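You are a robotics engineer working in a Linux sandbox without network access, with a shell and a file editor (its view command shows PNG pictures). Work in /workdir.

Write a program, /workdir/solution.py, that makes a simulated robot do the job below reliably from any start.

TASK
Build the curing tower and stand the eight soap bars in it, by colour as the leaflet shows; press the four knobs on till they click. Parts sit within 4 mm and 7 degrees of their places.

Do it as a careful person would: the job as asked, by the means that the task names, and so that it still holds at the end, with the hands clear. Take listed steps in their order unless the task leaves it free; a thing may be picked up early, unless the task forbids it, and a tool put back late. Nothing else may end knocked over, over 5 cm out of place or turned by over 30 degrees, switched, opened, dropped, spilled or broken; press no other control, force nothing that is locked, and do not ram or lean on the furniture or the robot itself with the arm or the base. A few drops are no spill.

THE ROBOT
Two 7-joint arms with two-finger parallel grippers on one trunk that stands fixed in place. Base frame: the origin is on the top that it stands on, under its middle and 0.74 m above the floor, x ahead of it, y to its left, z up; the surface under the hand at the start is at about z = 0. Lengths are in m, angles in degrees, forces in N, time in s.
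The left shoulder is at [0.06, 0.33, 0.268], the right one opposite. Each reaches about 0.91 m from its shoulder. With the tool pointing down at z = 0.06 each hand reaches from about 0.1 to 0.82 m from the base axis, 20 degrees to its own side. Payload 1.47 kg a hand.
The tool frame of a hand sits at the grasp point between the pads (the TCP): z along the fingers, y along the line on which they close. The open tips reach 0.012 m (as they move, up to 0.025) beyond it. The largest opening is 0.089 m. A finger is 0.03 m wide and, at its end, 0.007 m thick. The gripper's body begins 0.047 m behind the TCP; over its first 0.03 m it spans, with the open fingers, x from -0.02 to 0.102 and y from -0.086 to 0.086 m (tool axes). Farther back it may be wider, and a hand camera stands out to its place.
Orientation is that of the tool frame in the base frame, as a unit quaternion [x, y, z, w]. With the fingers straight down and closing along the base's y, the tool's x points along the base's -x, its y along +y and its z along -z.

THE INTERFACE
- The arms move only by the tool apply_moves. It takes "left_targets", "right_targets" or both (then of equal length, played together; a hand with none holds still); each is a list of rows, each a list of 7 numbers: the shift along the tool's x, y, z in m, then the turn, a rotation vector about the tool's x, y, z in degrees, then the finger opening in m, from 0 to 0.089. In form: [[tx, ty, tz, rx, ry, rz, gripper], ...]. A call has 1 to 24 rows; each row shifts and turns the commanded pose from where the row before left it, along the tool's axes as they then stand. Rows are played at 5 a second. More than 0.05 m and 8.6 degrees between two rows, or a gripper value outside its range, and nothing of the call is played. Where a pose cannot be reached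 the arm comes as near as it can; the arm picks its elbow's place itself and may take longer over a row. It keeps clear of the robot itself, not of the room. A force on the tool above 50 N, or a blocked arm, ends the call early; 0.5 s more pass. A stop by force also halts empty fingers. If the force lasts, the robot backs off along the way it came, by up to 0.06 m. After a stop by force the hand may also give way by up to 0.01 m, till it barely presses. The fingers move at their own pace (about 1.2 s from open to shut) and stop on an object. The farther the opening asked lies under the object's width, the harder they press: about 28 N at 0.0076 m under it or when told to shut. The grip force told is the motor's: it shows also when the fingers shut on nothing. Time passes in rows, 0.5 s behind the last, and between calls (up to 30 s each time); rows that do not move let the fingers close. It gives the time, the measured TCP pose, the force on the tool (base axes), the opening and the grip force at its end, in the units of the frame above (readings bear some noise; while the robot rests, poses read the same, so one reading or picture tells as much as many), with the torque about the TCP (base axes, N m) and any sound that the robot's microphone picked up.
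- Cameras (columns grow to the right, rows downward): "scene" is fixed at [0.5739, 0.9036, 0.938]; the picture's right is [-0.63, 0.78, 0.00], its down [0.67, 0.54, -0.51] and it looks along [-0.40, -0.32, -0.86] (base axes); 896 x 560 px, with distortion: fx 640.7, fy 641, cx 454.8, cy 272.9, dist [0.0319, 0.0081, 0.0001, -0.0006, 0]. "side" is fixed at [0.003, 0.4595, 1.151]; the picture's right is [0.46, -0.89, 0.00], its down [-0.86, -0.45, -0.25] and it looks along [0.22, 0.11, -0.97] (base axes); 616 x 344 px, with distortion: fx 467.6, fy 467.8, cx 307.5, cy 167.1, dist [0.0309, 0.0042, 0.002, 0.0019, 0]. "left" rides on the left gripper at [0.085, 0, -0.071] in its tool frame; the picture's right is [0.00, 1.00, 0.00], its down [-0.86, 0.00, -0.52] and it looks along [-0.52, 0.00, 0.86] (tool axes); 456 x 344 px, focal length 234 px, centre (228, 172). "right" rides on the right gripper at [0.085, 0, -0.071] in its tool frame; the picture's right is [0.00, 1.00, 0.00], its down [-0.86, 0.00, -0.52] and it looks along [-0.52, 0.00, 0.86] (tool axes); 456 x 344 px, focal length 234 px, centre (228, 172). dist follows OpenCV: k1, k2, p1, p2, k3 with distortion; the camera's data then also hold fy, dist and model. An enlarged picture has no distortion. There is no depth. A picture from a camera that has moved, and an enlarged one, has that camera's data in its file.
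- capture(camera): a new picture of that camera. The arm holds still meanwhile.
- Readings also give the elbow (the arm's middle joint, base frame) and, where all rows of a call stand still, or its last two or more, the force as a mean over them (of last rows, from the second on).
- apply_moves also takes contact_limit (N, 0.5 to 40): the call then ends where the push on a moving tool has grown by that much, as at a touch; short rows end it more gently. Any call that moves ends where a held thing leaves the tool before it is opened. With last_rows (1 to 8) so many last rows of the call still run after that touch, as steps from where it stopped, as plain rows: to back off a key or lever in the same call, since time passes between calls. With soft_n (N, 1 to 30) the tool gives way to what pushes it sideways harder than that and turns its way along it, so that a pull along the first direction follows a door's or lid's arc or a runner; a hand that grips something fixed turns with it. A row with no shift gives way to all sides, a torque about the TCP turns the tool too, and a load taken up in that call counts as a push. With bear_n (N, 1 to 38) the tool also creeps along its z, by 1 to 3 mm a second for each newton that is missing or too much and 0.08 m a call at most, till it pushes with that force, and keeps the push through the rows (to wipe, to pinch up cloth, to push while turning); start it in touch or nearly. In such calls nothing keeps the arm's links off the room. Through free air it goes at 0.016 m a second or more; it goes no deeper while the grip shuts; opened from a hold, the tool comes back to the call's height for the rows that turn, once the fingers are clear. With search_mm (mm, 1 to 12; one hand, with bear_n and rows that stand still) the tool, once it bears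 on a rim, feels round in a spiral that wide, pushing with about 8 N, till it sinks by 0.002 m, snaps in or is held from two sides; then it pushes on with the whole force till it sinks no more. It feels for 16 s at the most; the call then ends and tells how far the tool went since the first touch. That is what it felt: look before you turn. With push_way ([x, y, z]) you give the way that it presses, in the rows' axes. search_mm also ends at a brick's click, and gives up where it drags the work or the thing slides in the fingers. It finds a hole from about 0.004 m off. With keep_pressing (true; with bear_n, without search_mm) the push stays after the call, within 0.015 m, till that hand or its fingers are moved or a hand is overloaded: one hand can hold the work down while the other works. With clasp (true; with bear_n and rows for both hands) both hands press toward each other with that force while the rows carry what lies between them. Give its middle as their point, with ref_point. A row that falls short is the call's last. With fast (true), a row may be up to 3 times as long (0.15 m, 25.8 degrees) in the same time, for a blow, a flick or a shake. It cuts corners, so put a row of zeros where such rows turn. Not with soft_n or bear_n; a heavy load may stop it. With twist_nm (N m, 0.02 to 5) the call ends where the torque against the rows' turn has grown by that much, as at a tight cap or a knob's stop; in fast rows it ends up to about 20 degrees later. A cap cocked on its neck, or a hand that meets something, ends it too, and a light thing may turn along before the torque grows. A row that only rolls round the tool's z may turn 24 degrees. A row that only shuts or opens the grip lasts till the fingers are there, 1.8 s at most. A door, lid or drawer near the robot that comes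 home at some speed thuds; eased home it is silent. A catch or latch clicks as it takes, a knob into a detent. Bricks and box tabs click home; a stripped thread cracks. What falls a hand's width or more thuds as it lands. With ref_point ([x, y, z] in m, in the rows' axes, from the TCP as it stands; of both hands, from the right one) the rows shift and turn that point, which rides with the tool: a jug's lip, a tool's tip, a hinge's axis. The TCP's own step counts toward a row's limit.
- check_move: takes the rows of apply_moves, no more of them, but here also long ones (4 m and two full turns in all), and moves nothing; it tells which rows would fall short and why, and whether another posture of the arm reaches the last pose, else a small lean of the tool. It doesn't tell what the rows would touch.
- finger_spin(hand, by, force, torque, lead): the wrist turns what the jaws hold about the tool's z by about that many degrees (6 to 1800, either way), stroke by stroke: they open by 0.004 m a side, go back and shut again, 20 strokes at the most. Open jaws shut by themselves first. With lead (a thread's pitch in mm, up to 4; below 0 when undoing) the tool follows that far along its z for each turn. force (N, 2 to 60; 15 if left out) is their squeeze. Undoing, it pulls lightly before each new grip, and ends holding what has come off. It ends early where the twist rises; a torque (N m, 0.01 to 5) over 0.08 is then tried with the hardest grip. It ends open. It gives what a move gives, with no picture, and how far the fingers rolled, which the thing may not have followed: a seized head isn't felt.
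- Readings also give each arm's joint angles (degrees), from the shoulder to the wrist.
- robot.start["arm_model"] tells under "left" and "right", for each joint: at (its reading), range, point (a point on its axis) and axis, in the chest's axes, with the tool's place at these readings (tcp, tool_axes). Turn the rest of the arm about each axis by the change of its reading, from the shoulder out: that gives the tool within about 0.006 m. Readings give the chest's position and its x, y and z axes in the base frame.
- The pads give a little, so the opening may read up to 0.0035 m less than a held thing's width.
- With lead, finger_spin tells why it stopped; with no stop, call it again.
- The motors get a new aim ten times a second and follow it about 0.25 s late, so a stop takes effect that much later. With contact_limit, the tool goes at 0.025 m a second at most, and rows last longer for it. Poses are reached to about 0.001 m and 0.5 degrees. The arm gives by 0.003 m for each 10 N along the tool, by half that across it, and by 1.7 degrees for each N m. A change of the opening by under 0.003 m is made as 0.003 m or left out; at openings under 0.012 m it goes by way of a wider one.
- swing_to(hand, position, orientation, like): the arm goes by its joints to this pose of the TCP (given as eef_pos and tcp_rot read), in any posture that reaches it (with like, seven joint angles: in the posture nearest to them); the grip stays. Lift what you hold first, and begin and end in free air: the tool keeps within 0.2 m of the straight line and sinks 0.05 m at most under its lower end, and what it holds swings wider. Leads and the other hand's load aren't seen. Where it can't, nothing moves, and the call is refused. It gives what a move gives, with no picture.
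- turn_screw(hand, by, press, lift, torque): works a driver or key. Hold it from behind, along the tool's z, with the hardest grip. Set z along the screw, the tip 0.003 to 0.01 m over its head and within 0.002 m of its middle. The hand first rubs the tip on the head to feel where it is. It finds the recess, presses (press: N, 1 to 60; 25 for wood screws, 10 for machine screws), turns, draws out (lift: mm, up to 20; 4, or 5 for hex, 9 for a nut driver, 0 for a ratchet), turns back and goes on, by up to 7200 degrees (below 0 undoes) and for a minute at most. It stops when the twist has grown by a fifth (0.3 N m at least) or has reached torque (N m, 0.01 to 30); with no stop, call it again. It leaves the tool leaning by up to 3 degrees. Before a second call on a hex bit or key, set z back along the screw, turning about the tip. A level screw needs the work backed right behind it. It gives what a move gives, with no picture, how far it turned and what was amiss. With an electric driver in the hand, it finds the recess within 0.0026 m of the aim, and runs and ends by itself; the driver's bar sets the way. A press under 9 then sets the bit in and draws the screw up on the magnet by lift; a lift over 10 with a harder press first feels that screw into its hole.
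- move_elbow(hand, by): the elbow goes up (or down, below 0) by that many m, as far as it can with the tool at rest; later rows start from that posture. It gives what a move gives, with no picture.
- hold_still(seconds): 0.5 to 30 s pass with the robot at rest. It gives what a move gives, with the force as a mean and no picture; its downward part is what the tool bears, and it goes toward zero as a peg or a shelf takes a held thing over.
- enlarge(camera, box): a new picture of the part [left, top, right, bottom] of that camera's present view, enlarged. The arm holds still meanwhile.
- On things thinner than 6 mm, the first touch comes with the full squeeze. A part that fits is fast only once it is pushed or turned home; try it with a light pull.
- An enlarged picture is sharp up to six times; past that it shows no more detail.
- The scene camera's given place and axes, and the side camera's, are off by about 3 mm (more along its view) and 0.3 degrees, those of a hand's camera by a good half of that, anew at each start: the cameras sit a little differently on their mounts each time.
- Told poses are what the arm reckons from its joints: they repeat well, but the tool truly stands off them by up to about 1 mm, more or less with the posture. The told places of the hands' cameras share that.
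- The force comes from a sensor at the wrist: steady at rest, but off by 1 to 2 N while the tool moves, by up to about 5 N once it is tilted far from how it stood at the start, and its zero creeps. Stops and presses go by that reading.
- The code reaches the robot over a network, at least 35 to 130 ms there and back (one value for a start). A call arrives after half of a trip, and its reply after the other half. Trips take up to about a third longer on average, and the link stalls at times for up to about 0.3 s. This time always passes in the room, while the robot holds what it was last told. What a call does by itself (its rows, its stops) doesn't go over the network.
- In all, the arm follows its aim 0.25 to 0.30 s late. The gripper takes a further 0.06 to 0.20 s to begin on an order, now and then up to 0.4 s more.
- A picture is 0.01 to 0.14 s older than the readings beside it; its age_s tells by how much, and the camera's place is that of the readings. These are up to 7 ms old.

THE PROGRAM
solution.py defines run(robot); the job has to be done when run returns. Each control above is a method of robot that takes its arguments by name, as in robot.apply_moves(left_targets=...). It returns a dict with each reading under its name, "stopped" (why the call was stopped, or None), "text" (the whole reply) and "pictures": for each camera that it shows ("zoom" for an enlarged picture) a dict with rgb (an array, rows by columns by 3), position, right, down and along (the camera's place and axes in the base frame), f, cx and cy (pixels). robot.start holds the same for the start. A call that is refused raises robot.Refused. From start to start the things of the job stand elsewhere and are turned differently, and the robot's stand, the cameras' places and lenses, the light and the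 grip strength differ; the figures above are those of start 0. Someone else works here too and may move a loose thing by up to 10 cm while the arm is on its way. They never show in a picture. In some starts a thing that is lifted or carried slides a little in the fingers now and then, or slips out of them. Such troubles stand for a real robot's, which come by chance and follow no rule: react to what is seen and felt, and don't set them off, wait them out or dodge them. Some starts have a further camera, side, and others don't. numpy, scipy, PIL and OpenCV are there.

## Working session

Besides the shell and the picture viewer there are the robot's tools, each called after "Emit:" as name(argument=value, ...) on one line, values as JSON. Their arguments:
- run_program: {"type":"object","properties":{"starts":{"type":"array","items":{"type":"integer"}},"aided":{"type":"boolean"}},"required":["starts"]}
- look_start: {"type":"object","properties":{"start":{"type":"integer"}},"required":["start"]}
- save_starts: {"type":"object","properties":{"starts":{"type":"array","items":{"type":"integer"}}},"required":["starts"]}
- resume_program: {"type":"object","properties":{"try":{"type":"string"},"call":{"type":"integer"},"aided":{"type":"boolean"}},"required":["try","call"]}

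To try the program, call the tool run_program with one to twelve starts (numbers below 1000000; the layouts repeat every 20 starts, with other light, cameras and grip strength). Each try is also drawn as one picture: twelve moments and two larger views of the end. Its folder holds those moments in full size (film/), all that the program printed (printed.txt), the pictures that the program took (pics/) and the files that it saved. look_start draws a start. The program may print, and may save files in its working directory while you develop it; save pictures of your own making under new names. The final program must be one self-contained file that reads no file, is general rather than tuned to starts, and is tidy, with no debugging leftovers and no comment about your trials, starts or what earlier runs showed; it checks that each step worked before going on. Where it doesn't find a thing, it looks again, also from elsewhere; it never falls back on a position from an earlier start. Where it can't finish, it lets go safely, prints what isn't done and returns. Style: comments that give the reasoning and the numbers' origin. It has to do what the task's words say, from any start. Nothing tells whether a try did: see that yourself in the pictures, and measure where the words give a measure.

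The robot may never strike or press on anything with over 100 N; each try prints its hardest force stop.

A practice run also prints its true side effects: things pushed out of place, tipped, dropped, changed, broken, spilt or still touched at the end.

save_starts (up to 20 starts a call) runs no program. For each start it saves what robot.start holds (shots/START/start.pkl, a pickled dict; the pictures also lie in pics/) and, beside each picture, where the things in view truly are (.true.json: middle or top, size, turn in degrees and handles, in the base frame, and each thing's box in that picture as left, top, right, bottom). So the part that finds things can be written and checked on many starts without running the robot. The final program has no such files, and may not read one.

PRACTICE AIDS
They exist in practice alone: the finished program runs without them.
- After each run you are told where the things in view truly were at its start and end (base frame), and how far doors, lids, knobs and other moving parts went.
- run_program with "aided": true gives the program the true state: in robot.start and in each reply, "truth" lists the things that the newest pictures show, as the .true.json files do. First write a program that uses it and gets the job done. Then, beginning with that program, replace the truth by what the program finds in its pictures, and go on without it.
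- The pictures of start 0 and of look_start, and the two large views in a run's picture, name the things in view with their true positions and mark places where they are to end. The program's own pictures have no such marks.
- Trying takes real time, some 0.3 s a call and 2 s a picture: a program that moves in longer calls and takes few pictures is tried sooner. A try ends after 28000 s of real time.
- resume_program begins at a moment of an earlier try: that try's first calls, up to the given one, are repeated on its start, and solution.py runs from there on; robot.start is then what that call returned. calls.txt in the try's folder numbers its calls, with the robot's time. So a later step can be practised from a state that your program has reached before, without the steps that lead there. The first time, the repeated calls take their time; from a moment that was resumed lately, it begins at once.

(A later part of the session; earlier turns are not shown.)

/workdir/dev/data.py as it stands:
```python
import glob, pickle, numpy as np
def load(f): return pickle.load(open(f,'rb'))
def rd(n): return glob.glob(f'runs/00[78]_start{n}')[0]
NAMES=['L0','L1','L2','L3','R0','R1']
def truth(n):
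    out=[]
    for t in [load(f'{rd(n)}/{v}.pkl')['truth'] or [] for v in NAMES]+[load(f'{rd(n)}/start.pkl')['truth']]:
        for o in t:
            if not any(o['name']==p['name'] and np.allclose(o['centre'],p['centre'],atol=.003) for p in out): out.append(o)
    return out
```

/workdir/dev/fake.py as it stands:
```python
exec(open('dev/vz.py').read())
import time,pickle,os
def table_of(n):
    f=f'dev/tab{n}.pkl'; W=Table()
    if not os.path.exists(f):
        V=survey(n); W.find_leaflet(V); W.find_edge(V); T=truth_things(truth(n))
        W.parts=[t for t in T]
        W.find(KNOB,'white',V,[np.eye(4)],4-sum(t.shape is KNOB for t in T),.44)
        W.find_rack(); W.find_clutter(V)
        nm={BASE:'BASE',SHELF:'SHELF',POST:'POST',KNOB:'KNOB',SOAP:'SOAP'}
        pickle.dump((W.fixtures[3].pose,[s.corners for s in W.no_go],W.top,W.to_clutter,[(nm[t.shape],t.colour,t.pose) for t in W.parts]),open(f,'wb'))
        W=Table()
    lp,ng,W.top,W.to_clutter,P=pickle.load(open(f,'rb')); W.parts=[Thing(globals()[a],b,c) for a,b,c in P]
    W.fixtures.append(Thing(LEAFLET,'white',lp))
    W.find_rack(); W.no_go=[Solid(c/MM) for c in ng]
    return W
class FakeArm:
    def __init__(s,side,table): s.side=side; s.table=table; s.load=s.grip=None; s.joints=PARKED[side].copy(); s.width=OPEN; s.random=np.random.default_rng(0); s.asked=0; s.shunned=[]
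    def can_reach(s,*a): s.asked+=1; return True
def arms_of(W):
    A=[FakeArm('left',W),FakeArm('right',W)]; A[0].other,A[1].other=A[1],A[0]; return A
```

```bash
cd /workdir; sed -n 1,260p src/i_job.py
```

```text
# ---------------------------------------------------------------- the job
@dataclass(eq=False)
class Seat:
    """A part's place in the base's frame, and how deep the part goes in."""
    name: str
    shape: Shape
    colour: str
    place: np.ndarray
    depth: float
    part: Thing = None
    done: bool = False


def seats_in_order():
    """The leaflet's steps. The heights are those at which each part comes to rest."""
    def bars(colours, height):
        return [Seat(f"{colour} bar", SOAP, colour, shift(u * MM, 0, height), 0.007)
                for colour, u in zip(colours, (-66, -24, 24, 66))]

    def corners(name, shape, colour, height, depth):
        return [Seat(name, shape, colour, shift(u * MM, v * MM, height), depth)
                for u, v in POST_PLACES]

    return [*bars(("purple", "green", "green", "purple"), 0.017),
            *corners("post", POST, "brown", 0.012, 0.022),
            Seat("shelf", SHELF, "wood", shift(z=0.104), 0.028),
            *corners("knob", KNOB, "white", 0.120, 0.012),
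            *bars(("yellow", "pink", "pink", "yellow"), 0.113)]


# The first views: for each, the point in the middle and the way that runs down the picture.
SURVEY = {"right": [(0.12, 0.12, -150), (0.14, -0.08, -160)],
          "left": [(0.28, 0.42, -160), (0.28, 0.18, 155), (0.2, 0.64, -120), (0.03, 0.56, -75)]}
SEARCH = lattice((0.0, 0.19, 0.38), np.arange(-0.15, 0.85, 0.16), [0.0])
# Shares of its outline that pictures must show: for a part at the picture's side to count as
# still there, for a seated part to count as still there, for a part to be taken up as a find
# or to be gripped, and for a find where look-alikes (cake, plates) may be in view.
TRACE, SHOWN, FAINT, CLEAR = 0.25, 0.35, 0.44, 0.6
TRIES = 8
# The shut fingertips on a knob's top: flat, or else tilted, with their lower corner on it.
PRESSES = [Grip(shift(z=0.023) @ turn(Y, 180 + tilt) @ shift(0.013 * np.sign(tilt), 0, -fingertip(0)), 0)
           for tilt in (0, 10, -10, 20, -20, 30, -30)]


def look_lift(part, grip):
    """How far the hand rises from a grip until the tips are well over the part."""
    tips = carry(part.pose @ grip.tool, hand_skin(round(grip.width / MM))[1])[:, 2].min()
    return max(carry(part.pose, part.shape.corners)[:, 2].max() + 0.025, 0.07) - tips


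class Job:
    def __init__(self, robot):
        self.table = Table()
        self.arms = left, right = [Arm(robot, side, self.table) for side in ("left", "right")]
        left.other, right.other = right, left
        self.seats, self.first_views, self.working = seats_in_order(), [], left
        self.refusal, self.mishaps = robot.Refused, 0

    # ------------------------------------------------------------ knowing where things are
    def known(self, shape, colour):
        return [part for part in self.table.parts if (part.shape, part.colour) == (shape, colour)]

    def loose(self, parts):
        fixed = [seat.part for seat in self.seats] + [arm.load for arm in self.arms]
        return [part for part in parts if part.shape is not BASE and part not in fixed]

    def missing(self):
        """How many parts of each kind are unaccounted for. The shelf is looked for before the
        base, as it is told from the base by its handle."""
        kinds = Counter([(SHELF, "wood"), (BASE, "wood")]
                        + [(seat.shape, seat.colour) for seat in self.seats if seat.shape is not SHELF])
        return kinds - Counter((part.shape, part.colour) for part in self.table.parts)

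    def take_stock(self, views, fallen, least_score):
        for (shape, colour), count in self.missing().items():
            rests = shape.rests if fallen else shape.rests[:1]
            if shape is POST:
                rests = [IN_RACK] + (rests if fallen else [])
            self.table.find(shape, colour, views, rests, count, least_score)
        self.table.find_rack()
        self.table.find_clutter(self.first_views)

    def survey(self):
        for arm in self.arms:
            # Up over all that may stand on the table, then back from the wall.
            arm.rise(max(0.36 - arm.tool[2, 3], 0))
            arm.move(shift(min(0.47 - arm.tool[0, 3], 0)) @ arm.aim)
        views = []
        for arm in reversed(self.arms):
            for x, y, bearing in SURVEY[arm.side]:
                views.append(arm.look_from(camera_poses((x, y, 0), 0.43, bearing + span(10, 10)))
                             or arm.look_from(camera_poses((x, y, 0), 0.43, span(170, 20))))
            if arm.side == "right":
                arm.park()
        self.first_views = [view for view in views if view]
        self.table.find_leaflet(self.first_views)
        self.table.find_edge(self.first_views)
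        self.take_stock(self.first_views, False, FAINT)
        self.hunt(lambda: not self.missing(), len(SEARCH))

    def hunt(self, is_done, most_looks):
        """Looks about, from where something was last lost outwards, until it has what it needs.
        Each look is from another side, and a find has to fit the last two or three."""
        near, views = np.clip(self.table.lost_at, SEARCH.min(0), SEARCH.max(0)), []
        bearing = self.working.random.uniform(0, 360)
        targets = [near] * 3 + sorted(SEARCH, key=lambda point: norm(point - near))
        for count, target in enumerate(targets[:most_looks]):
            if is_done():
                break
            bearing += 120
            for spread, arm in itertools.product((40, 170), self.arms):
                arm.other.park()
                if arm.opening < OPEN:
                    arm.open(OPEN)
                view = arm.look_from(camera_poses(target, 0.33, bearing + span(spread, 20), (12, 28)))
                if view:
                    views = views[-2:] + [view]
                    self.review(view, target, 0.2)
                    self.table.find_clutter([view], unseen=True)
                    break
            if len(views) > 1:
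                self.take_stock(views, True, FAINT if count == 2 else CLEAR)
        return is_done()

    def review(self, view, middle, radius):
        """Brings the loose parts near a point up to date, and forgets those that are gone.
        Gives those."""
        gone = []
        for part in self.loose(self.table.parts):
            matcher = Matcher(part, [view], self.table.others(part))
            distance = norm((part.centre - middle)[:2])
            if distance > radius or matcher.share_in_view(part.pose) < 0.5:
                continue
            pose, score = matcher.locate([part.pose], UPRIGHT, RESTING, 0.008, 8)
            if score < 0.75 and distance < MM:
                pose, score = matcher.follow(pose, UPRIGHT, np.divide(RESTING, 3), ((0.025, 30),))
            print(f"  review {part.colour} {distance:.2f} share {matcher.share_in_view(part.pose):.2f} score {score:.2f} moved {((pose - part.pose)[:2, 3] / MM).round(1)}") #DEBUG
            if score < (FAINT if distance < MM else TRACE):
                print(f"  LOST {part.colour} {part.centre.round(3)} {score:.2f}") #DEBUG
                self.table.lose(part)
                gone.append(part)
            elif distance < MM or score > matcher.scores(part.pose)[0] + 0.3:
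                part.pose = pose
        return gone

    def sight_load(self, arm, view):
        """Measures how the part sits in the hand. It may have slid down between the pads, and
        turned about them if it was knocked; the less of that explains the picture, the better.
        Its colour is weak in the hand's shade, so edges of any kind count as well."""
        part, closing = arm.load, arm.tool[:3, 1]
        part.pose = arm.tool @ inv(arm.grip.tool)
        down, pads = unit(closing * closing[2] - Z), carry(arm.tool, 0.012 * Z)
        axes = np.array([down, np.cross(closing, down), closing])
        by_edges, by_colour = [Matcher(Thing(part.shape, colour, part.pose), [view], self.table.others(part))
                               for colour in ("any", part.colour)]
        found = []
        for swing in (0, 8, -8, 16, -16, 24, -24):
            if found and not arm.knocks and max(score for score, _ in found) > 0.8:
                break
            # Less than 2 mm up or down is not to be told from this camera's place.
            for slide in np.arange(-0.004 * bool(arm.knocks), 0.017, 0.004).round(3):
                guess = shift(*slide * down) @ about(pads, turn(closing, swing)) @ part.pose
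                spread = 1.5 if slide or swing else 0.1, 0.7, 0.2, 0.1, 0.1, 1 + abs(swing) / 4
                pose = by_edges.fit(guess, axes, spread, 0.002)
                doubt = 0.03 * bool(slide) + 10 * abs(slide) + 0.03 * abs(swing) ** 0.7
                found.append((by_edges.scores(pose)[0] + by_colour.scores(pose)[0] - doubt, pose))
        score, pose = max(found, key=lambda entry: entry[0])
        print(f"  load score {score:.2f} shift {(axes @ (carry(pose, part.shape.centre) - part.centre) / MM).round(1)} turn {(axes @ turn_of(pose @ inv(part.pose)))[2].round(1)}") #DEBUG
        part.pose, arm.grip = pose, Grip(inv(pose) @ arm.tool, arm.grip.width)

    def sight_tower(self, view):
        """Measures the place of the base, with all that is seated on it."""
        base, = self.known(BASE, "wood")
        seated = [seat.part for seat in self.seats if seat.part]
        pose, score = Matcher(base, [view], self.table.others(base), seated).follow(
            base.pose, UPRIGHT, (2, 2, 0.5, 0.05, 0.05, 0.7), ((0.008, 3), (0.12, 40)))
        print(f"  tower score {score:.2f} shift {((pose - base.pose)[:3, 3] / MM).round(1)} turn {turn_of(pose @ inv(base.pose))[2]:.2f}") #DEBUG
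        if score < SHOWN:
            raise Mishap("the tower is not to be seen")
        motion = pose @ inv(base.pose)
        for part in [base] + seated:
            part.pose = motion @ part.pose

    def goals(self, seat):
        return self.known(BASE, "wood")[0].pose @ seat.place @ seat.shape.spins

    # ------------------------------------------------------------ handling
    def check_room(self, arm, tool, opening):
        if not Room(arm, care=0.3).hand_fits(tool[None], opening)[0]:
            raise Mishap("seen from close by, there is no room for the hand")

    def take(self, transfer):
        arm, part, grip = transfer.arm, transfer.part, transfer.grip
        print(f"  take {arm.side} at {part.centre.round(3)} width {grip.width} tool {(grip.tool[:3, 3] / MM).round()} tilt {angle((transfer.take.pose @ grip.tool)[:3, 2], -Z):.0f}") #DEBUG
        arm.other.park()
        arm.open(grip.width + 2 * TAKE_GAP)
        arm.travel(transfer.take.joints)
        part.pose = transfer.take.pose
        above = shift(z=look_lift(part, grip))
        arm.lower(above @ part.pose @ grip.tool)
        gone = self.review(arm.look(), part.centre, 0.15)
        if part in gone:
            self.table.mistaken.append(part.centre)
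        if gone:
            raise Mishap("a part is not where it was seen")
        tool = part.pose @ grip.tool
        self.check_room(arm, tool, arm.opening)
        arm.move(above @ tool)
        if arm.feel(tool) > 0.003:
            raise arm.failure("the fingers met something on the way down")
        arm.open(0)
        if abs(arm.width - grip.width) > 0.004:
            self.table.lose(part)
            raise Mishap(f"the fingers shut to {arm.width / MM:.0f} mm")
        self.working, arm.load, arm.grip, arm.knocks = arm, part, grip, 0
        arm.move(above @ tool)

    def carry_over(self, arm, choices):
        """Carries the held part to over the first of these sets of poses that it can be put
        in. Gives the pose chosen, or None."""
        room, spare = Room(arm, care=0.8), shift(z=0.002)
        for poses in choices:
            spot = room.spot(spare @ poses, arm.grip, RELEASE_GAP)
            if spot:
                arm.travel(spot.joints)
                return inv(spare) @ spot.pose
        return None

    def let_go(self, arm):
        part, arm.load = arm.load, None
        arm.open(arm.grip.width + 2 * RELEASE_GAP)
        arm.rise(look_lift(part, arm.grip))

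    def insert(self, arm, seat):
        """Puts the held part into its seat. Tells whether the grip allowed that."""
        pose = self.carry_over(arm, [self.goals(seat)])
        if pose is None:
            return False
        base, part = self.known(BASE, "wood")[0], arm.load
        place = inv(base.pose) @ pose
        # One look from on high, and one from just over the seat, in which the camera's errors
        # are alike for the part and the tower.
        for _ in range(2):
            view = arm.look()
            self.sight_load(arm, view)
            self.sight_tower(view)
            tool = base.pose @ place @ arm.grip.tool
            self.check_room(arm, shift(z=0.002) @ tool, arm.grip.width + 2 * RELEASE_GAP)
            arm.move(shift(z=arm.tool[2, 3] - tool[2, 3]) @ tool)
            arm.lower(shift(z=seat.depth + 0.014) @ tool)
        # A knob's catch holds it 3 mm high. Any part stands higher still on its seat's rim.
        home = tool[2, 3] + 0.003 * (seat.shape is KNOB)
        arm.feel(shift(z=-0.008) @ tool)
        print(f"  touch at {((arm.tool - tool)[:3, 3] / MM).round(1)}") #DEBUG
        if arm.tool[2, 3] > home + 0.0015:
            # If the seat is felt all round, some height is allowed for a slide that was not seen.
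            is_in = "sank" in arm.press(6, 2, search_mm=5)
            print(f"  SEARCH {is_in} to {((arm.tool - tool)[:3, 3] / MM).round(1)}") #DEBUG
            if arm.tool[2, 3] > home + 0.003 + 0.25 * seat.depth * is_in:
                arm.knocks += 1
```

```bash
cd /workdir; sed -n 260,500p src/i_job.py; cat dev/dbg.py; cat dev/pp.sh; cat dev/sv.py
```

```text
                arm.knocks += 1
                arm.rise(seat.depth + 0.015)
                raise Mishap("the part did not go in")
        seat.part, part.pose = part, base.pose @ place
        self.let_go(arm)
        return True

    def click_home(self, seat):
        """Presses with the shut fingertips, as a knob slides in the grip at about the 13 N
        that its catch takes."""
        if any("snap" in arm.sounds for arm in self.arms):
            return
        over = shift(z=0.008) @ seat.part.pose @ KNOB.spins
        for grip, arm in itertools.product(PRESSES, self.arms):
            spot = Room(arm).spot(over, grip, 0)
            if spot:
                break
        else:
            raise Mishap("the fingertips cannot get at the knob")
        arm.other.park()
        arm.open(0)
        arm.travel(spot.joints)
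        tool = spot.pose @ grip.tool
        arm.lower(tool)
        arm.feel(shift(z=-0.012) @ tool)
        print(f"  knob top at {((arm.tool - tool)[:3, 3] / MM + (0, 0, 8)).round(1)} tilt {angle(tool[:3, 2], -Z):.0f}") #DEBUG
        for force in (20, 28, 36):
            if "snap" not in arm.sounds:
                arm.press(force, 8)
                print(f"  pressed {force} {((arm.tool - tool)[:3, 3] / MM + (0, 0, 8)).round(1)}") #DEBUG
        arm.move(shift(z=0.03) @ tool)
        if "snap" not in arm.sounds:
            arm.open(OPEN / 2)
            self.working = arm
            self.check_seated(seat)
            raise Mishap("the knob did not click")

    def seat_views(self, part):
        """Views of a seated part, one after another. A bar's lean shows only from its broad
        side, best over the bars before it."""
        arm = self.working
        if part.shape is not SOAP:
            yield arm.look()
        ahead = np.degrees(np.arctan2(*self.known(BASE, "wood")[0].pose[1::-1, 0]))
        for bearing in (0, 180, 90):
            view = arm.look_from(camera_poses(part.centre, 0.16 + part.shape.radius,
                                              ahead + bearing + span(30, 15), (25, 40), above=12))
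            if view:
                yield view

    def check_seated(self, seat):
        """Looks whether the part sits within 3 mm and 5 degrees. If a first view leaves doubt,
        more are taken; if they agree that it does not, the part counts as loose again."""
        part, views = seat.part, []
        for view in self.seat_views(part):
            self.sight_tower(view)
            views.append(view)
            matcher = Matcher(part, views, self.table.others(part))
            pose, score = matcher.follow(part.pose, part.pose[:3, [1, 2, 0]].T,
                                         (2, 1.5, 1, 1, 1, 3), ((0.01, 20),))
            off = inv(part.pose) @ pose
            askew = norm(carry(off, part.shape.centre) - part.shape.centre) > 0.003 or norm(turn_of(off)) > 5
            print(f"  seated score {matcher.scores(part.pose)[0]:.2f} {score:.2f} off {((carry(off, part.shape.centre) - part.shape.centre) / MM).round(1)} {turn_of(off).round(1)}") #DEBUG
            if score > FAINT and not askew:
                return
        if score < SHOWN:
            seat.part = None
            self.table.lose(part)
            raise Mishap("the part is not in its seat")
        if askew and score > matcher.scores(part.pose)[0] + 0.18:
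            seat.part, part.pose = None, pose
            raise Mishap("the part sits askew")

    def spread_out(self, rest, shape):
        """For each free place, a set of poses in which a part could be set down in this way.
        One that lies is laid across the arm's reach, so that the hand can lean to either end."""
        for place in self.table.free_places():
            yaws = range(0, 360, 30)
            if abs(rest[2, 2]) < 0.5:
                yaws = np.degrees(np.arctan2(*(place - SHOULDERS["left"])[1::-1])
                                  - np.arctan2(*rest[1::-1, 2])) + (60, 90, 120, -60, -90, -120)
            yield np.array([shift(*place) @ turn(Z, yaw) @ shape.grounded(rest) @ turn(Z, spin)
                            for yaw in yaws for spin in (0, 180)])

    def resting_poses(self, part, least_upright=-2.0):
        """Sets of poses in which the part could be set down on bare table, upright first."""
        rests = part.shape.rests
        if part.shape is KNOB:
            # It is too low for the fingers to turn it a full quarter, but from 25 degrees it
            # rocks onto its foot by itself.
            rests = [rests[0], turn(Y, 25), *rests[1:]]
        for rest in rests:
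            if rest[2, 2] > least_upright:
                yield from self.spread_out(rest, part.shape)

    def set_down(self, arm, choices):
        part = arm.load
        # As a last resort the part goes down as it hangs, until it or the hand meets the table.
        gap = (carry(part.pose, part.shape.corners)[:, 2].min() + 0.003
               - carry(arm.tool, hand_skin(round(arm.width / MM))[1])[:, 2].min())
        as_it_hangs = (shift(z=max(gap, 0)) @ poses[::2] for poses in self.spread_out(part.pose, part.shape))
        pose = self.carry_over(arm, itertools.chain(choices, as_it_hangs))
        if pose is None:
            raise Mishap("there is no way to set the part down")
        self.sight_load(arm, arm.look())
        arm.lower(shift(z=0.02) @ pose @ arm.grip.tool)
        arm.feel(shift(z=-0.005) @ pose @ arm.grip.tool)
        self.let_go(arm)
        part.pose = part.shape.settled(pose)
        if arm.knocks:
            self.table.lose(part)
            raise Mishap("the part was set down, to be looked at and taken anew")
        if self.review(arm.look(), part.centre, 0.12):
            raise Mishap("the part did not stay where it was set down")

    def move_aside(self, part):
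        """Sets a part on bare table, as upright as one grip can bring it."""
        for poses in self.resting_poses(part, part.pose[2, 2] - 0.5):
            transfer = plan_transfer(self.arms, [part], poses)
            if transfer:
                self.take(transfer)
                self.set_down(transfer.arm, [poses])
                return True
        return False

    # ------------------------------------------------------------ the steps
    def free_knobs(self):
        """Moves aside those knobs that the hand could not get at once the tower stands."""
        base, = self.known(BASE, "wood")
        seat = next(seat for seat in self.seats if seat.shape is KNOB)
        for knob in self.loose(self.known(KNOB, "white")):
            if crowd_of([base]).distance(knob.centre, 0.2) < 0.15 and knob in self.table.parts:
                self.table.fixtures.append(Thing(TOWER, "wood", base.pose))
                in_reach = plan_transfer(self.arms, [knob], shift(z=0.1) @ self.goals(seat))
                self.table.fixtures.pop()
                if not in_reach:
                    self.move_aside(knob)

    def in_the_way(self, seat):
        """The loose parts that lie in or on the seat."""
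        room = Crowd([(solid, shift(z=lift) @ self.goals(seat)[0])
                      for solid in seat.shape.solids for lift in (0, 0.02)])
        return [part for part in self.loose(self.table.parts)
                if room.distance(carry(part.pose, part.shape.skin)).min() < 0.002]

    def fill(self, seat):
        """One try at a seat, from whatever state the last one left."""
        def at_hand():
            return self.known(BASE, "wood") and self.loose(self.known(seat.shape, seat.colour))

        arm = next((arm for arm in self.arms if arm.load), None)
        if arm is None:
            if not self.hunt(at_hand, len(SEARCH) + 3):
                self.table.mistaken = []
                raise Mishap("the part is not to be found")
            parts = self.in_the_way(seat) or at_hand()
            usable = [part for part in parts if part in at_hand()]
            transfer = usable and plan_transfer(self.arms, usable, self.goals(seat))
            if not transfer:
                if not any(self.move_aside(part) for part in parts):
                    raise Mishap("the hand cannot get at the part")
                return
            self.take(transfer)
            arm = transfer.arm
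        suits = (arm.load.shape, arm.load.colour) == (seat.shape, seat.colour)
        if not (suits and arm.knocks < 2 and not self.in_the_way(seat) and self.insert(arm, seat)):
            self.set_down(arm, self.resting_poses(arm.load))

    def work_on(self, seat):
        if not seat.part:
            self.fill(seat)
        if seat.part:
            (self.click_home if seat.shape is KNOB else self.check_seated)(seat)
            seat.done = True

    def recover(self):
        """Frees an empty hand, and looks for what has gone astray."""
        for arm in self.arms:
            if not arm.load and arm.opening < arm.width + MM < 0.08:
                arm.open(arm.width + 2 * RELEASE_GAP)
            if not arm.load and arm.tool[2, 3] < 0.2:
                arm.rise(0.06)
        if self.first_views and not any(arm.load for arm in self.arms):
            self.hunt(lambda: not self.missing(), 6)

    def attempt(self, name, step):
        try:
            step()
        except (Mishap, self.refusal) as mishap:
            print(f"{name}: {mishap}")
            self.mishaps += 1
            with suppress(Mishap, self.refusal):
                self.recover()

    def complete(self, seats):
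        """Fills the seats in their order. Tells whether all are done."""
        for seat in seats:
            print(f"== {seat.name} {seat.place[:2, 3]}") #DEBUG
            for arm in self.arms:
                arm.sounds, arm.shunned = "", []
            for _ in range(TRIES):
                if not seat.done:
                    self.attempt(seat.name, lambda: self.work_on(seat))
            if not seat.done:
                return False
        return True

    def build(self):
        for _ in range(3):
            if not self.first_views:
                self.attempt("survey", self.survey)
        for shape, step in itertools.groupby(self.seats, lambda seat: seat.shape):
            if shape in (POST, SHELF):
                self.attempt("knob", self.free_knobs)
            self.mishaps = 0
            if not self.complete(step):
                return
            if self.mishaps and shape in (SOAP, POST):
                # Whatever went wrong may have disturbed the parts that stand open on this deck.
                done = [seat for seat in self.seats if seat.done]
                deck = list(itertools.takewhile(lambda seat: seat.shape in (SOAP, POST), done[::-1]))[::-1]
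                for seat in deck:
                    seat.done = False
                if not self.complete(deck):
                    return

    def finish(self):
        for arm in self.arms:
            if arm.load:
                with suppress(Mishap):
                    self.set_down(arm, self.resting_poses(arm.load))
            with suppress(Mishap):
                arm.park()
        not_done = [seat.name for seat in self.seats if not seat.done]
        print("Not done: " + ", ".join(not_done) if not_done else "The tower is complete.")


def run(robot):
    job = Job(robot)
    job.build()
    job.finish()
import pickle as _pk, time as _tm
_look=Arm.look; _n=[0]
def _lk(self):
    v=_look(self); _n[0]+=1
    nm={BASE:'BASE',SHELF:'SHELF',POST:'POST',KNOB:'KNOB',SOAP:'SOAP',RACK:'RACK',LEAFLET:'LEAFLET',COLUMN:'COLUMN',MAST:'MAST'}
    _pk.dump(dict(pic=self.pic,tool=self.tool,mount=self.mount,grey=self.grey,width=self.width,valid=v.valid>0,joints=self.joints,other=self.other.joints,no_go=[s.corners for s in self.table.no_go],top=self.table.top,to_clutter=self.table.to_clutter.astype(np.float16),grip=self.grip and (self.grip.tool,self.grip.width),side=self.side,truth=self.truth,
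        parts=[(nm[t.shape],t.colour,t.pose,t is self.load) for t in self.table.others()]),open(f'v{_n[0]:03d}.pkl','wb'))
    x=''
    if self.load and self.truth:
        c=carry(self.tool@inv(self.grip.tool),self.load.shape.centre)+.011*Z*(self.load.shape is SHELF); o=min(self.truth,key=lambda o:norm(o['centre']-c)); y=self.tool[:3,1]; d=unit(y*y[2]-Z)
        if norm(o['centre']-c)<.03: x=f" TRUE {(np.array([d,np.cross(y,d),y])@(o['centre']-c)/MM).round(1)} tilt {o['tilt']}"
    print(f'  [v{_n[0]} t={self.time:.0f} cpu={_tm.process_time():.0f}]'+x); return v
Arm.look=_lk
_run=run
class _R:
    def __init__(s,r): s.r=r; s.start=r.start; s.Refused=r.Refused; s.log=open('log.txt','w')
    def __getattr__(s,k):
        def f(**kw):
            d=getattr(s.r,k)(**kw)
            s.log.write(f"{k} { {a:(b if 'targets' not in a else (len(b),np.round(np.sum(b,0)[:6],4).tolist(),b[-1][6])) for a,b in kw.items()} }\n    {d['text'][:600]!r} {d.get('stopped')} {d['text'][d['text'].find('first touch'):][:50]!r}\n"); s.log.flush()
            if 'time_s' in d: Arm.time=d['time_s']
            if k=='capture': Arm.pic=d['pictures'][kw['camera']]; Arm.truth=d.get('truth')
            if d.get('heard'): print('    heard',d['heard'],k)
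            if d.get('stopped') and 'contact_limit' not in kw and 'search_mm' not in kw: print('    stopped',k,d['stopped'])
            return d
        return f
_print=print; _dbg=[]
def print(*a):
    if not _dbg: _dbg.append(open('dbg.txt','w'))
    s=' '.join(map(str,a)); _dbg[0].write(s+'\n'); _dbg[0].flush()
    if not s.startswith((' ','found','==')): _print(s[:110])
def run(robot):
    _run(_R(robot)); print(f'time {Arm.time:.0f} looks {_n[0]} cpu {_tm.process_time():.0f}')
#!/bin/bash
# brief view of a run's prints
f=$(ls -d runs/$1*)/dbg.txt; [ -f $f ] || f=$(ls -d runs/$1*)/printed.txt
grep -v 'review\|^$' $f | sed 's/  */ /g; s/\[ /[/g; s/ \]/]/g; s/ cpu=[0-9]*//; s/score //; s/shift //; s/; the commanded.*//; s/\[v\([0-9]*\) t=[0-9]*\]/v\1/; s/turn /t/; s/ tilt 0//; s/-0\. /0 /g; s/-0\.\]/0]/g; s/width 0.0/w/' | awk '{ if ($0 ~ /^ /) printf "%s |", $0; else printf "\n%s", $0 }' | cut -c1-${2:-700}
# usage: sv.py rundir out.png cols scale n n n ...
exec(open('dev/vz.py').read())
import pickle,glob
SH=dict(BASE=BASE,SHELF=SHELF,POST=POST,KNOB=KNOB,SOAP=SOAP,RACK=RACK,LEAFLET=LEAFLET,COLUMN=COLUMN,MAST=MAST)
def lv(r,n):
    f=glob.glob(f'runs/{r}*/**/v{n:03d}.pkl',recursive=True)[0]
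    d=pickle.load(open(f,'rb')); v=View(d['pic'],d['tool']@d['mount'],d['grey']); v.valid=np.float32(d['valid']); v.raw=d['pic']['rgb']; v.tool=d['tool']; v.d=d
    v.things=[Thing(SH[s],c,p) for s,c,p,l in d['parts']]
    v.load=next((t for t,e in zip(v.things,d['parts']) if e[3]),None)
    return v
if __name__=='__main__':
    r,out,cols,S=sys.argv[1],sys.argv[2],int(sys.argv[3]),int(sys.argv[4])
    ims=[]
    for n in sys.argv[5:]:
        v=lv(r,int(n)); im=draw(v,[t for t in v.things if t.shape not in (COLUMN,MAST)],S,v.things)
        cv2.putText(im,n,(5,20),0,.7,(0,0,255),2); ims.append(im)
    while len(ims)%cols: ims.append(ims[0]*0)
    cv2.imwrite(out,np.vstack([np.hstack(ims[i:i+cols]) for i in range(0,len(ims),cols)]))
```

```bash
cd /workdir; export OMP_NUM_THREADS=1; dev/pp.sh 023_start49 400 | tail -14; cat dev/vz.py; cat dev/t26.py; cat dev/ed.py; ls runs/023_start49*/ | head -5; ls runs/023_start49*/ | tail -8
```

```text
== post [-0.108 0.031] take left at [0.214 0.163 0.066] w2 tool [-6. 0. 94.] tilt 8 | v30 | v31 TRUE [0.2 0.7 0.4] | load 1.80 [2.6 -1. 0.] t-1.0 | tower 0.70 [-0.1 -1.1 -0.1] t0.01 | v32 TRUE [-2.7 1.7 0.2] tilt 1 | load 1.77 [0 -0.5 0.] t0.6 | tower 0.69 [0. 0.1 0] t0.09 | touch at [-0.3 0 18.1] | SEARCH True to [0. 0.3 -1.7] | v33 | tower 0.71 [-0.2 -0.2 -0.1] t0.09 | seated 0.94 0.98 off [0.3 
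== post [0.108 -0.031] take left at [0.216 0.111 0.066] w2 tool [0. 0. 94.] | v34 | v35 TRUE [0.1 1.8 0.] | load 1.54 [4.5 -0.1 -0.1] t0.1 | tower 0.88 [-0.2 -2. 0.] t-0.11 | v36 TRUE [-4.3 2.4 0.3] | load 1.61 [0. -0.5 0.] t-0.6 | tower 0.84 [-0.4 -0.2 0.1] t-0.03 | touch at [0.9 -0.6 17.2] | SEARCH True to [1.5 1.3 -2.9] | v37 | tower 0.82 [-0.1 -0.1 0.] t0.04 | seated 0.67 0.92 off [0.6 -0.1 -1
== post [0.108 0.031] take left at [0.217 0.059 0.066] w2 tool [0. 0. 94.] | v39 | v40 TRUE [11.6 4.5 -0.1] tilt 1 | load 1.66 [16.1 0.1 0.] t0.3 | tower 0.87 [1. -2.4 0.] t0.12 | v41 TRUE [-4.5 5.1 -0.5] tilt 1 | load 1.82 [0. 0.2 0.] t0.2 | tower 0.84 [-0.2 -0.1 0] t-0.00 | touch at [0.1 -0.2 17.3] | SEARCH False to [-1.7 2.7 -6.5] | MISS [-0.2 -0.6 -2.5] | v42 | tower 0.85 [0 0.3 0.] t0.00 | se
== shelf [0. 0.] take left at [0.396 0.391 0.009] w1 tool [0 -12. 47.] tilt 15 | v43 |
shelf: there is no free way
shelf: there is no free way
shelf: there is no free way
shelf: there is no free way
shelf: there is no free way
shelf: there is no free way
shelf: there is no free way
shelf: there is no free way
Not done: shelf, knob, knob, knob, knob, yellow bar, pink bar, pink bar, yellow bar
time 529 looks 43 cpu 133
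import sys; sys.path.insert(0,'dev')
from data import *; from sol import *; from mont import mont
np.set_printoptions(precision=2,suppress=True,linewidth=200)
def campose(p):
    T=np.eye(4); T[:3,:3]=Rotation.from_matrix(np.c_[p['right'],p['down'],p['along']]).as_matrix(); T[:3,3]=p['position']; return T
def grey_of(p):
    v=View(p,campose(p),[1,1,1]); G=lattice(np.arange(-.05,.45,.01),np.arange(-.1,.55,.01),[0]); u=v.project(G).astype(int); ok=(u>=0).all(1)&(u<[456,210]).all(1)
    px=v.rgb[u[ok,1],u[ok,0]]; g=np.median(px,0)
    for tol in(.2,.1,.1):
        r=np.log(px/g+.01); g=np.median(px[(np.ptp(r,axis=1)<tol)&(abs(r.mean(1))<.5)],0)
    return g
def mkview(p,grey,w=88.7,off=np.zeros(3),blank=True):
    C=campose(p); tool=C@inv(CAMERA_MOUNT); v=View(p,tool@shift(*off)@CAMERA_MOUNT,grey); v.tool=tool; v.raw=p['rgb']
    if blank: v.blank(fingers(round(w)),tool)
    return v
def draw(v,things,S=2,others=(),crop=None,gam=0.8):
    im=cv2.resize((255*(v.raw[:,:,::-1]/255.)**gam).astype(np.uint8),None,fx=S,fy=S,interpolation=cv2.INTER_CUBIC)
    cs,_=cv2.findContours(cv2.resize((v.valid==0).astype(np.uint8),None,fx=S,fy=S),cv2.RETR_LIST,cv2.CHAIN_APPROX_SIMPLE); cv2.drawContours(im,cs,-1,(255,128,0),1)
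    for t in things:
        for vv,cc,P,o,px in Matcher(t,[v],[x for x in others if x is not t]).outlines(t.pose,200):
            for q in (v.project(P)+.5)*S-.5:
                if 0<=q[0]<im.shape[1]-1 and 0<=q[1]<im.shape[0]-1: im[int(round(q[1])),int(round(q[0]))]=(255,255,0); 
                if S<=2 and 0<=q[0]<im.shape[1]-2 and 0<=q[1]<im.shape[0]-2: im[int(round(q[1]))+1,int(round(q[0]))]=(255,255,0)
    if crop: im=im[crop[1]*S:crop[3]*S,crop[0]*S:crop[2]*S]
    return im
def truth_things(T):
    out=[]
    for o in T:
        w=o['name'].split(); c=o['centre']; P=shift(c[0],c[1],o['foot_top_z'][0])@turn(Z,o['yaw'])
        out.append({'base':lambda:Thing(BASE,'wood',P),'shelf':lambda:Thing(SHELF,'wood',P),'post':lambda:Thing(POST,'brown',P),'knob':lambda:Thing(KNOB,'white',P),'bar':lambda:Thing(SOAP,w[0],P)}[w[-1]]())
    return out
OFFS=np.load('dev/offs.npy')
def survey(n,names=NAMES):
    g={s:grey_of(load(f'{rd(n)}/{s}1.pkl')) for s in 'LR'}
    return [mkview(load(f'{rd(n)}/{k}.pkl'),g[k[0]],88.7,CAMERA_MOUNT[:3,:3]@OFFS[(n-20)*2+'LR'.index(k[0])]*MM) for k in names]
def fixed(): return [Thing(COLUMN,'robot',shift(*s[:2])) for s in SHOULDERS.values()]+[Thing(MAST,'robot',np.eye(4))]
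exec(open('dev/fake.py').read())
for n in map(int,sys.argv[1:]):
    W=table_of(n); A=arms_of(W); base=[t for t in W.parts if t.shape is BASE][0]; seated=[]
    for seat in seats_in_order():
        parts=[p for p in W.parts if p.shape is seat.shape and p.colour==seat.colour and p not in seated]
        if not parts or seat.place[2,3]==.113: continue
        goals=base.pose@seat.place@seat.shape.spins; part=parts[0]
        if seat.shape is KNOB:
            tr=plan_transfer(A,parts,goals)
            if not tr: print('FAIL'); continue
            part=tr.part; a=tr.arm; a.other.joints=PARKED[a.other.side]
            for spot,w,ld in((tr.take,tr.grip.width+.012,None),(tr.put,tr.grip.width,part)):
                a.width=w; a.load=ld; a.grip=tr.grip; R=Room(a,a.other.joints); r=R.route(spot.joints)
                print(n,a.side,spot.pose[:3,3].round(3),spot.joints.round(),'route',r and len(r),[int(R.is_free(q[None])) for q in R.ladder(spot.joints)], '' if r else (Room(a,a.other.joints,.4).route(spot.joints) or [])and'ok at .4')
                a.joints=spot.joints
            a.load=None
        part.pose=goals[0]; seated.append(part)
def sub(f,a,b,c=1):
    f=f if '/' in f else __import__('glob').glob(f'src/{f}_*')[0]
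    s=open(f).read(); assert s.count(a)>=1,(f,a); open(f,'w').write(s.replace(a,b) if c==0 else s.replace(a,b,c))
def between(f,a,b,new):
    f=f if '/' in f else __import__('glob').glob(f'src/{f}_*')[0]
    s=open(f).read(); i=s.index(a); j=s.index(b,i+1) if b else len(s); open(f,'w').write(s[:i]+new+s[j:])
calls.txt
dbg.txt
film
film.png
log.txt
v036.pkl
v037.pkl
v038.pkl
v039.pkl
v040.pkl
v041.pkl
v042.pkl
v043.pkl
```

```bash
cd /workdir; export OMP_NUM_THREADS=1; cat dev/fake.py; tail -n 8 runs/023_start49*/log.txt | cut -c1-700; python dev/sv.py 023_start49 /tmp/a.png 3 1 34 35 36 39 40 43
```

```text
exec(open('dev/vz.py').read())
import time,pickle,os
def table_of(n):
    f=f'dev/tab{n}.pkl'; W=Table()
    if not os.path.exists(f):
        V=survey(n); W.find_leaflet(V); W.find_edge(V); T=truth_things(truth(n))
        W.parts=[t for t in T]
        W.find(KNOB,'white',V,[np.eye(4)],4-sum(t.shape is KNOB for t in T),.44)
        W.find_rack(); W.find_clutter(V)
        nm={BASE:'BASE',SHELF:'SHELF',POST:'POST',KNOB:'KNOB',SOAP:'SOAP'}
        pickle.dump((W.fixtures[3].pose,[s.corners for s in W.no_go],W.top,W.to_clutter,[(nm[t.shape],t.colour,t.pose) for t in W.parts]),open(f,'wb'))
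        W=Table()
    lp,ng,W.top,W.to_clutter,P=pickle.load(open(f,'rb')); W.parts=[Thing(globals()[a],b,c) for a,b,c in P]
    W.fixtures.append(Thing(LEAFLET,'white',lp))
    W.find_rack(); W.no_go=[Solid(c/MM) for c in ng]
    return W
class FakeArm:
    def __init__(s,side,table): s.side=side; s.table=table; s.load=s.grip=None; s.joints=PARKED[side].copy(); s.width=OPEN; s.random=np.random.default_rng(0); s.asked=0; s.shunned=[]
    def can_reach(s,*a): s.asked+=1; return True
def arms_of(W):
    A=[FakeArm('left',W),FakeArm('right',W)]; A[0].other,A[1].other=A[1],A[0]; return A
apply_moves {'left_targets': (1, [-0.0012, 0.0016, 0.0013, -0.0982, 0.0822, -0.0495], 0.022)}
    'time_s: 523.9\nleft_eef_pos: [0.3865, 0.3925, 0.0967]\nleft_tcp_rot: [-0.002, 0.992, 0.002, 0.13]\nleft_wrist_force: [0.1, 0.4, 0.3]\nleft_wrist_torque: [-0.06, 0.01, -0.01]\nleft_grip_width: 0.0217\nleft_grip_force: 0.1\nleft_joint angles: [-26.2, -21.6, 19.1, 166.9, 25.2, 20.4, 150.2]\nleft_elbow: [0.0119, 0.287, 0.5591]\nright_eef_pos: [0.3432, -0.6128, 0.3463]\nright_tcp_rot: [0.924, -0.382, 0.001, 0.001]\nright_wrist_force: [-0.6, 0.1, -0.2]\nright_wrist_torque: [-0.01, -0.07, 0.01]\nright_grip_width: 0.0887\nright_grip_force: 0.1\nright_joint angles: [-43.8, -15.2, -1.0, 113.4, -0.4, 81.7, 0.2]\nright_e' None ']'
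apply_moves {'left_targets': (3, [0.013, -0.0001, 0.0488, 0.0, -0.0, -0.0], 0.022), 'contact_limit': 5}
    'time_s: 526.5\nleft_eef_pos: [0.3867, 0.3926, 0.0468]\nleft_tcp_rot: [-0.002, 0.991, 0.002, 0.13]\nleft_wrist_force: [0.0, 0.7, 0.3]\nleft_wrist_torque: [-0.11, 0.01, -0.03]\nleft_grip_width: 0.0217\nleft_grip_force: 0.1\nleft_joint angles: [-21.4, -7.5, 16.9, 167.4, 32.4, 5.7, 144.0]\nleft_elbow: [0.0769, 0.3201, 0.5648]\nright_eef_pos: [0.3432, -0.6128, 0.3463]\nright_tcp_rot: [0.924, -0.382, 0.001, 0.001]\nright_wrist_force: [-0.6, 0.0, -0.2]\nright_wrist_torque: [-0.01, -0.07, 0.01]\nright_grip_width: 0.0887\nright_grip_force: 0.0\nright_joint angles: [-43.8, -15.2, -1.0, 113.4, -0.4, 81.7, 0.2]\nright_el' None ']'
apply_moves {'left_targets': (2, [-0.0, -0.0, 0.0, 0.0, -0.0, -0.0], 0.0)}
    'time_s: 528.1\nleft_eef_pos: [0.3866, 0.3926, 0.0468]\nleft_tcp_rot: [-0.002, 0.991, 0.002, 0.13]\nleft_wrist_force: [0.1, 0.8, 0.4]\nleft_mean force: [-0.02, 0.64, 0.54]\nleft_wrist_torque: [-0.06, 0.0, -0.05]\nleft_grip_width: 0.0099\nleft_grip_force: 28.3\nleft_joint angles: [-21.4, -7.5, 16.8, 167.4, 32.5, 5.7, 143.9]\nleft_elbow: [0.076, 0.3201, 0.5648]\nright_eef_pos: [0.3432, -0.6128, 0.3463]\nright_tcp_rot: [0.924, -0.382, 0.001, 0.001]\nright_wrist_force: [-0.6, 0.1, 0.0]\nright_mean force: [-0.57, 0.02, -0.12]\nright_wrist_torque: [-0.01, -0.07, 0.01]\nright_grip_width: 0.0887\nright_grip_force: 0.0' None ']'
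apply_moves {'left_targets': (3, [-0.013, 0.0001, -0.0488, 0.0, -0.0, -0.0], 0.0)}
    'time_s: 529.4\nleft_eef_pos: [0.3854, 0.3926, 0.0969]\nleft_tcp_rot: [-0.002, 0.992, 0.002, 0.13]\nleft_wrist_force: [0.0, 0.8, -1.9]\nleft_wrist_torque: [-0.12, 0.0, -0.03]\nleft_grip_width: 0.0099\nleft_grip_force: 27.8\nleft_joint angles: [-26.3, -21.9, 19.2, 167.0, 25.4, 20.7, 150.0]\nleft_elbow: [0.0111, 0.2861, 0.558]\nright_eef_pos: [0.3432, -0.6128, 0.3463]\nright_tcp_rot: [0.924, -0.382, 0.001, 0.001]\nright_wrist_force: [-0.5, 0.0, -0.1]\nright_wrist_torque: [0.0, -0.07, 0.0]\nright_grip_width: 0.0887\nright_grip_force: 0.1\nright_joint angles: [-43.8, -15.2, -1.0, 113.4, -0.4, 81.7, 0.2]\nright_elb' None ']'
```

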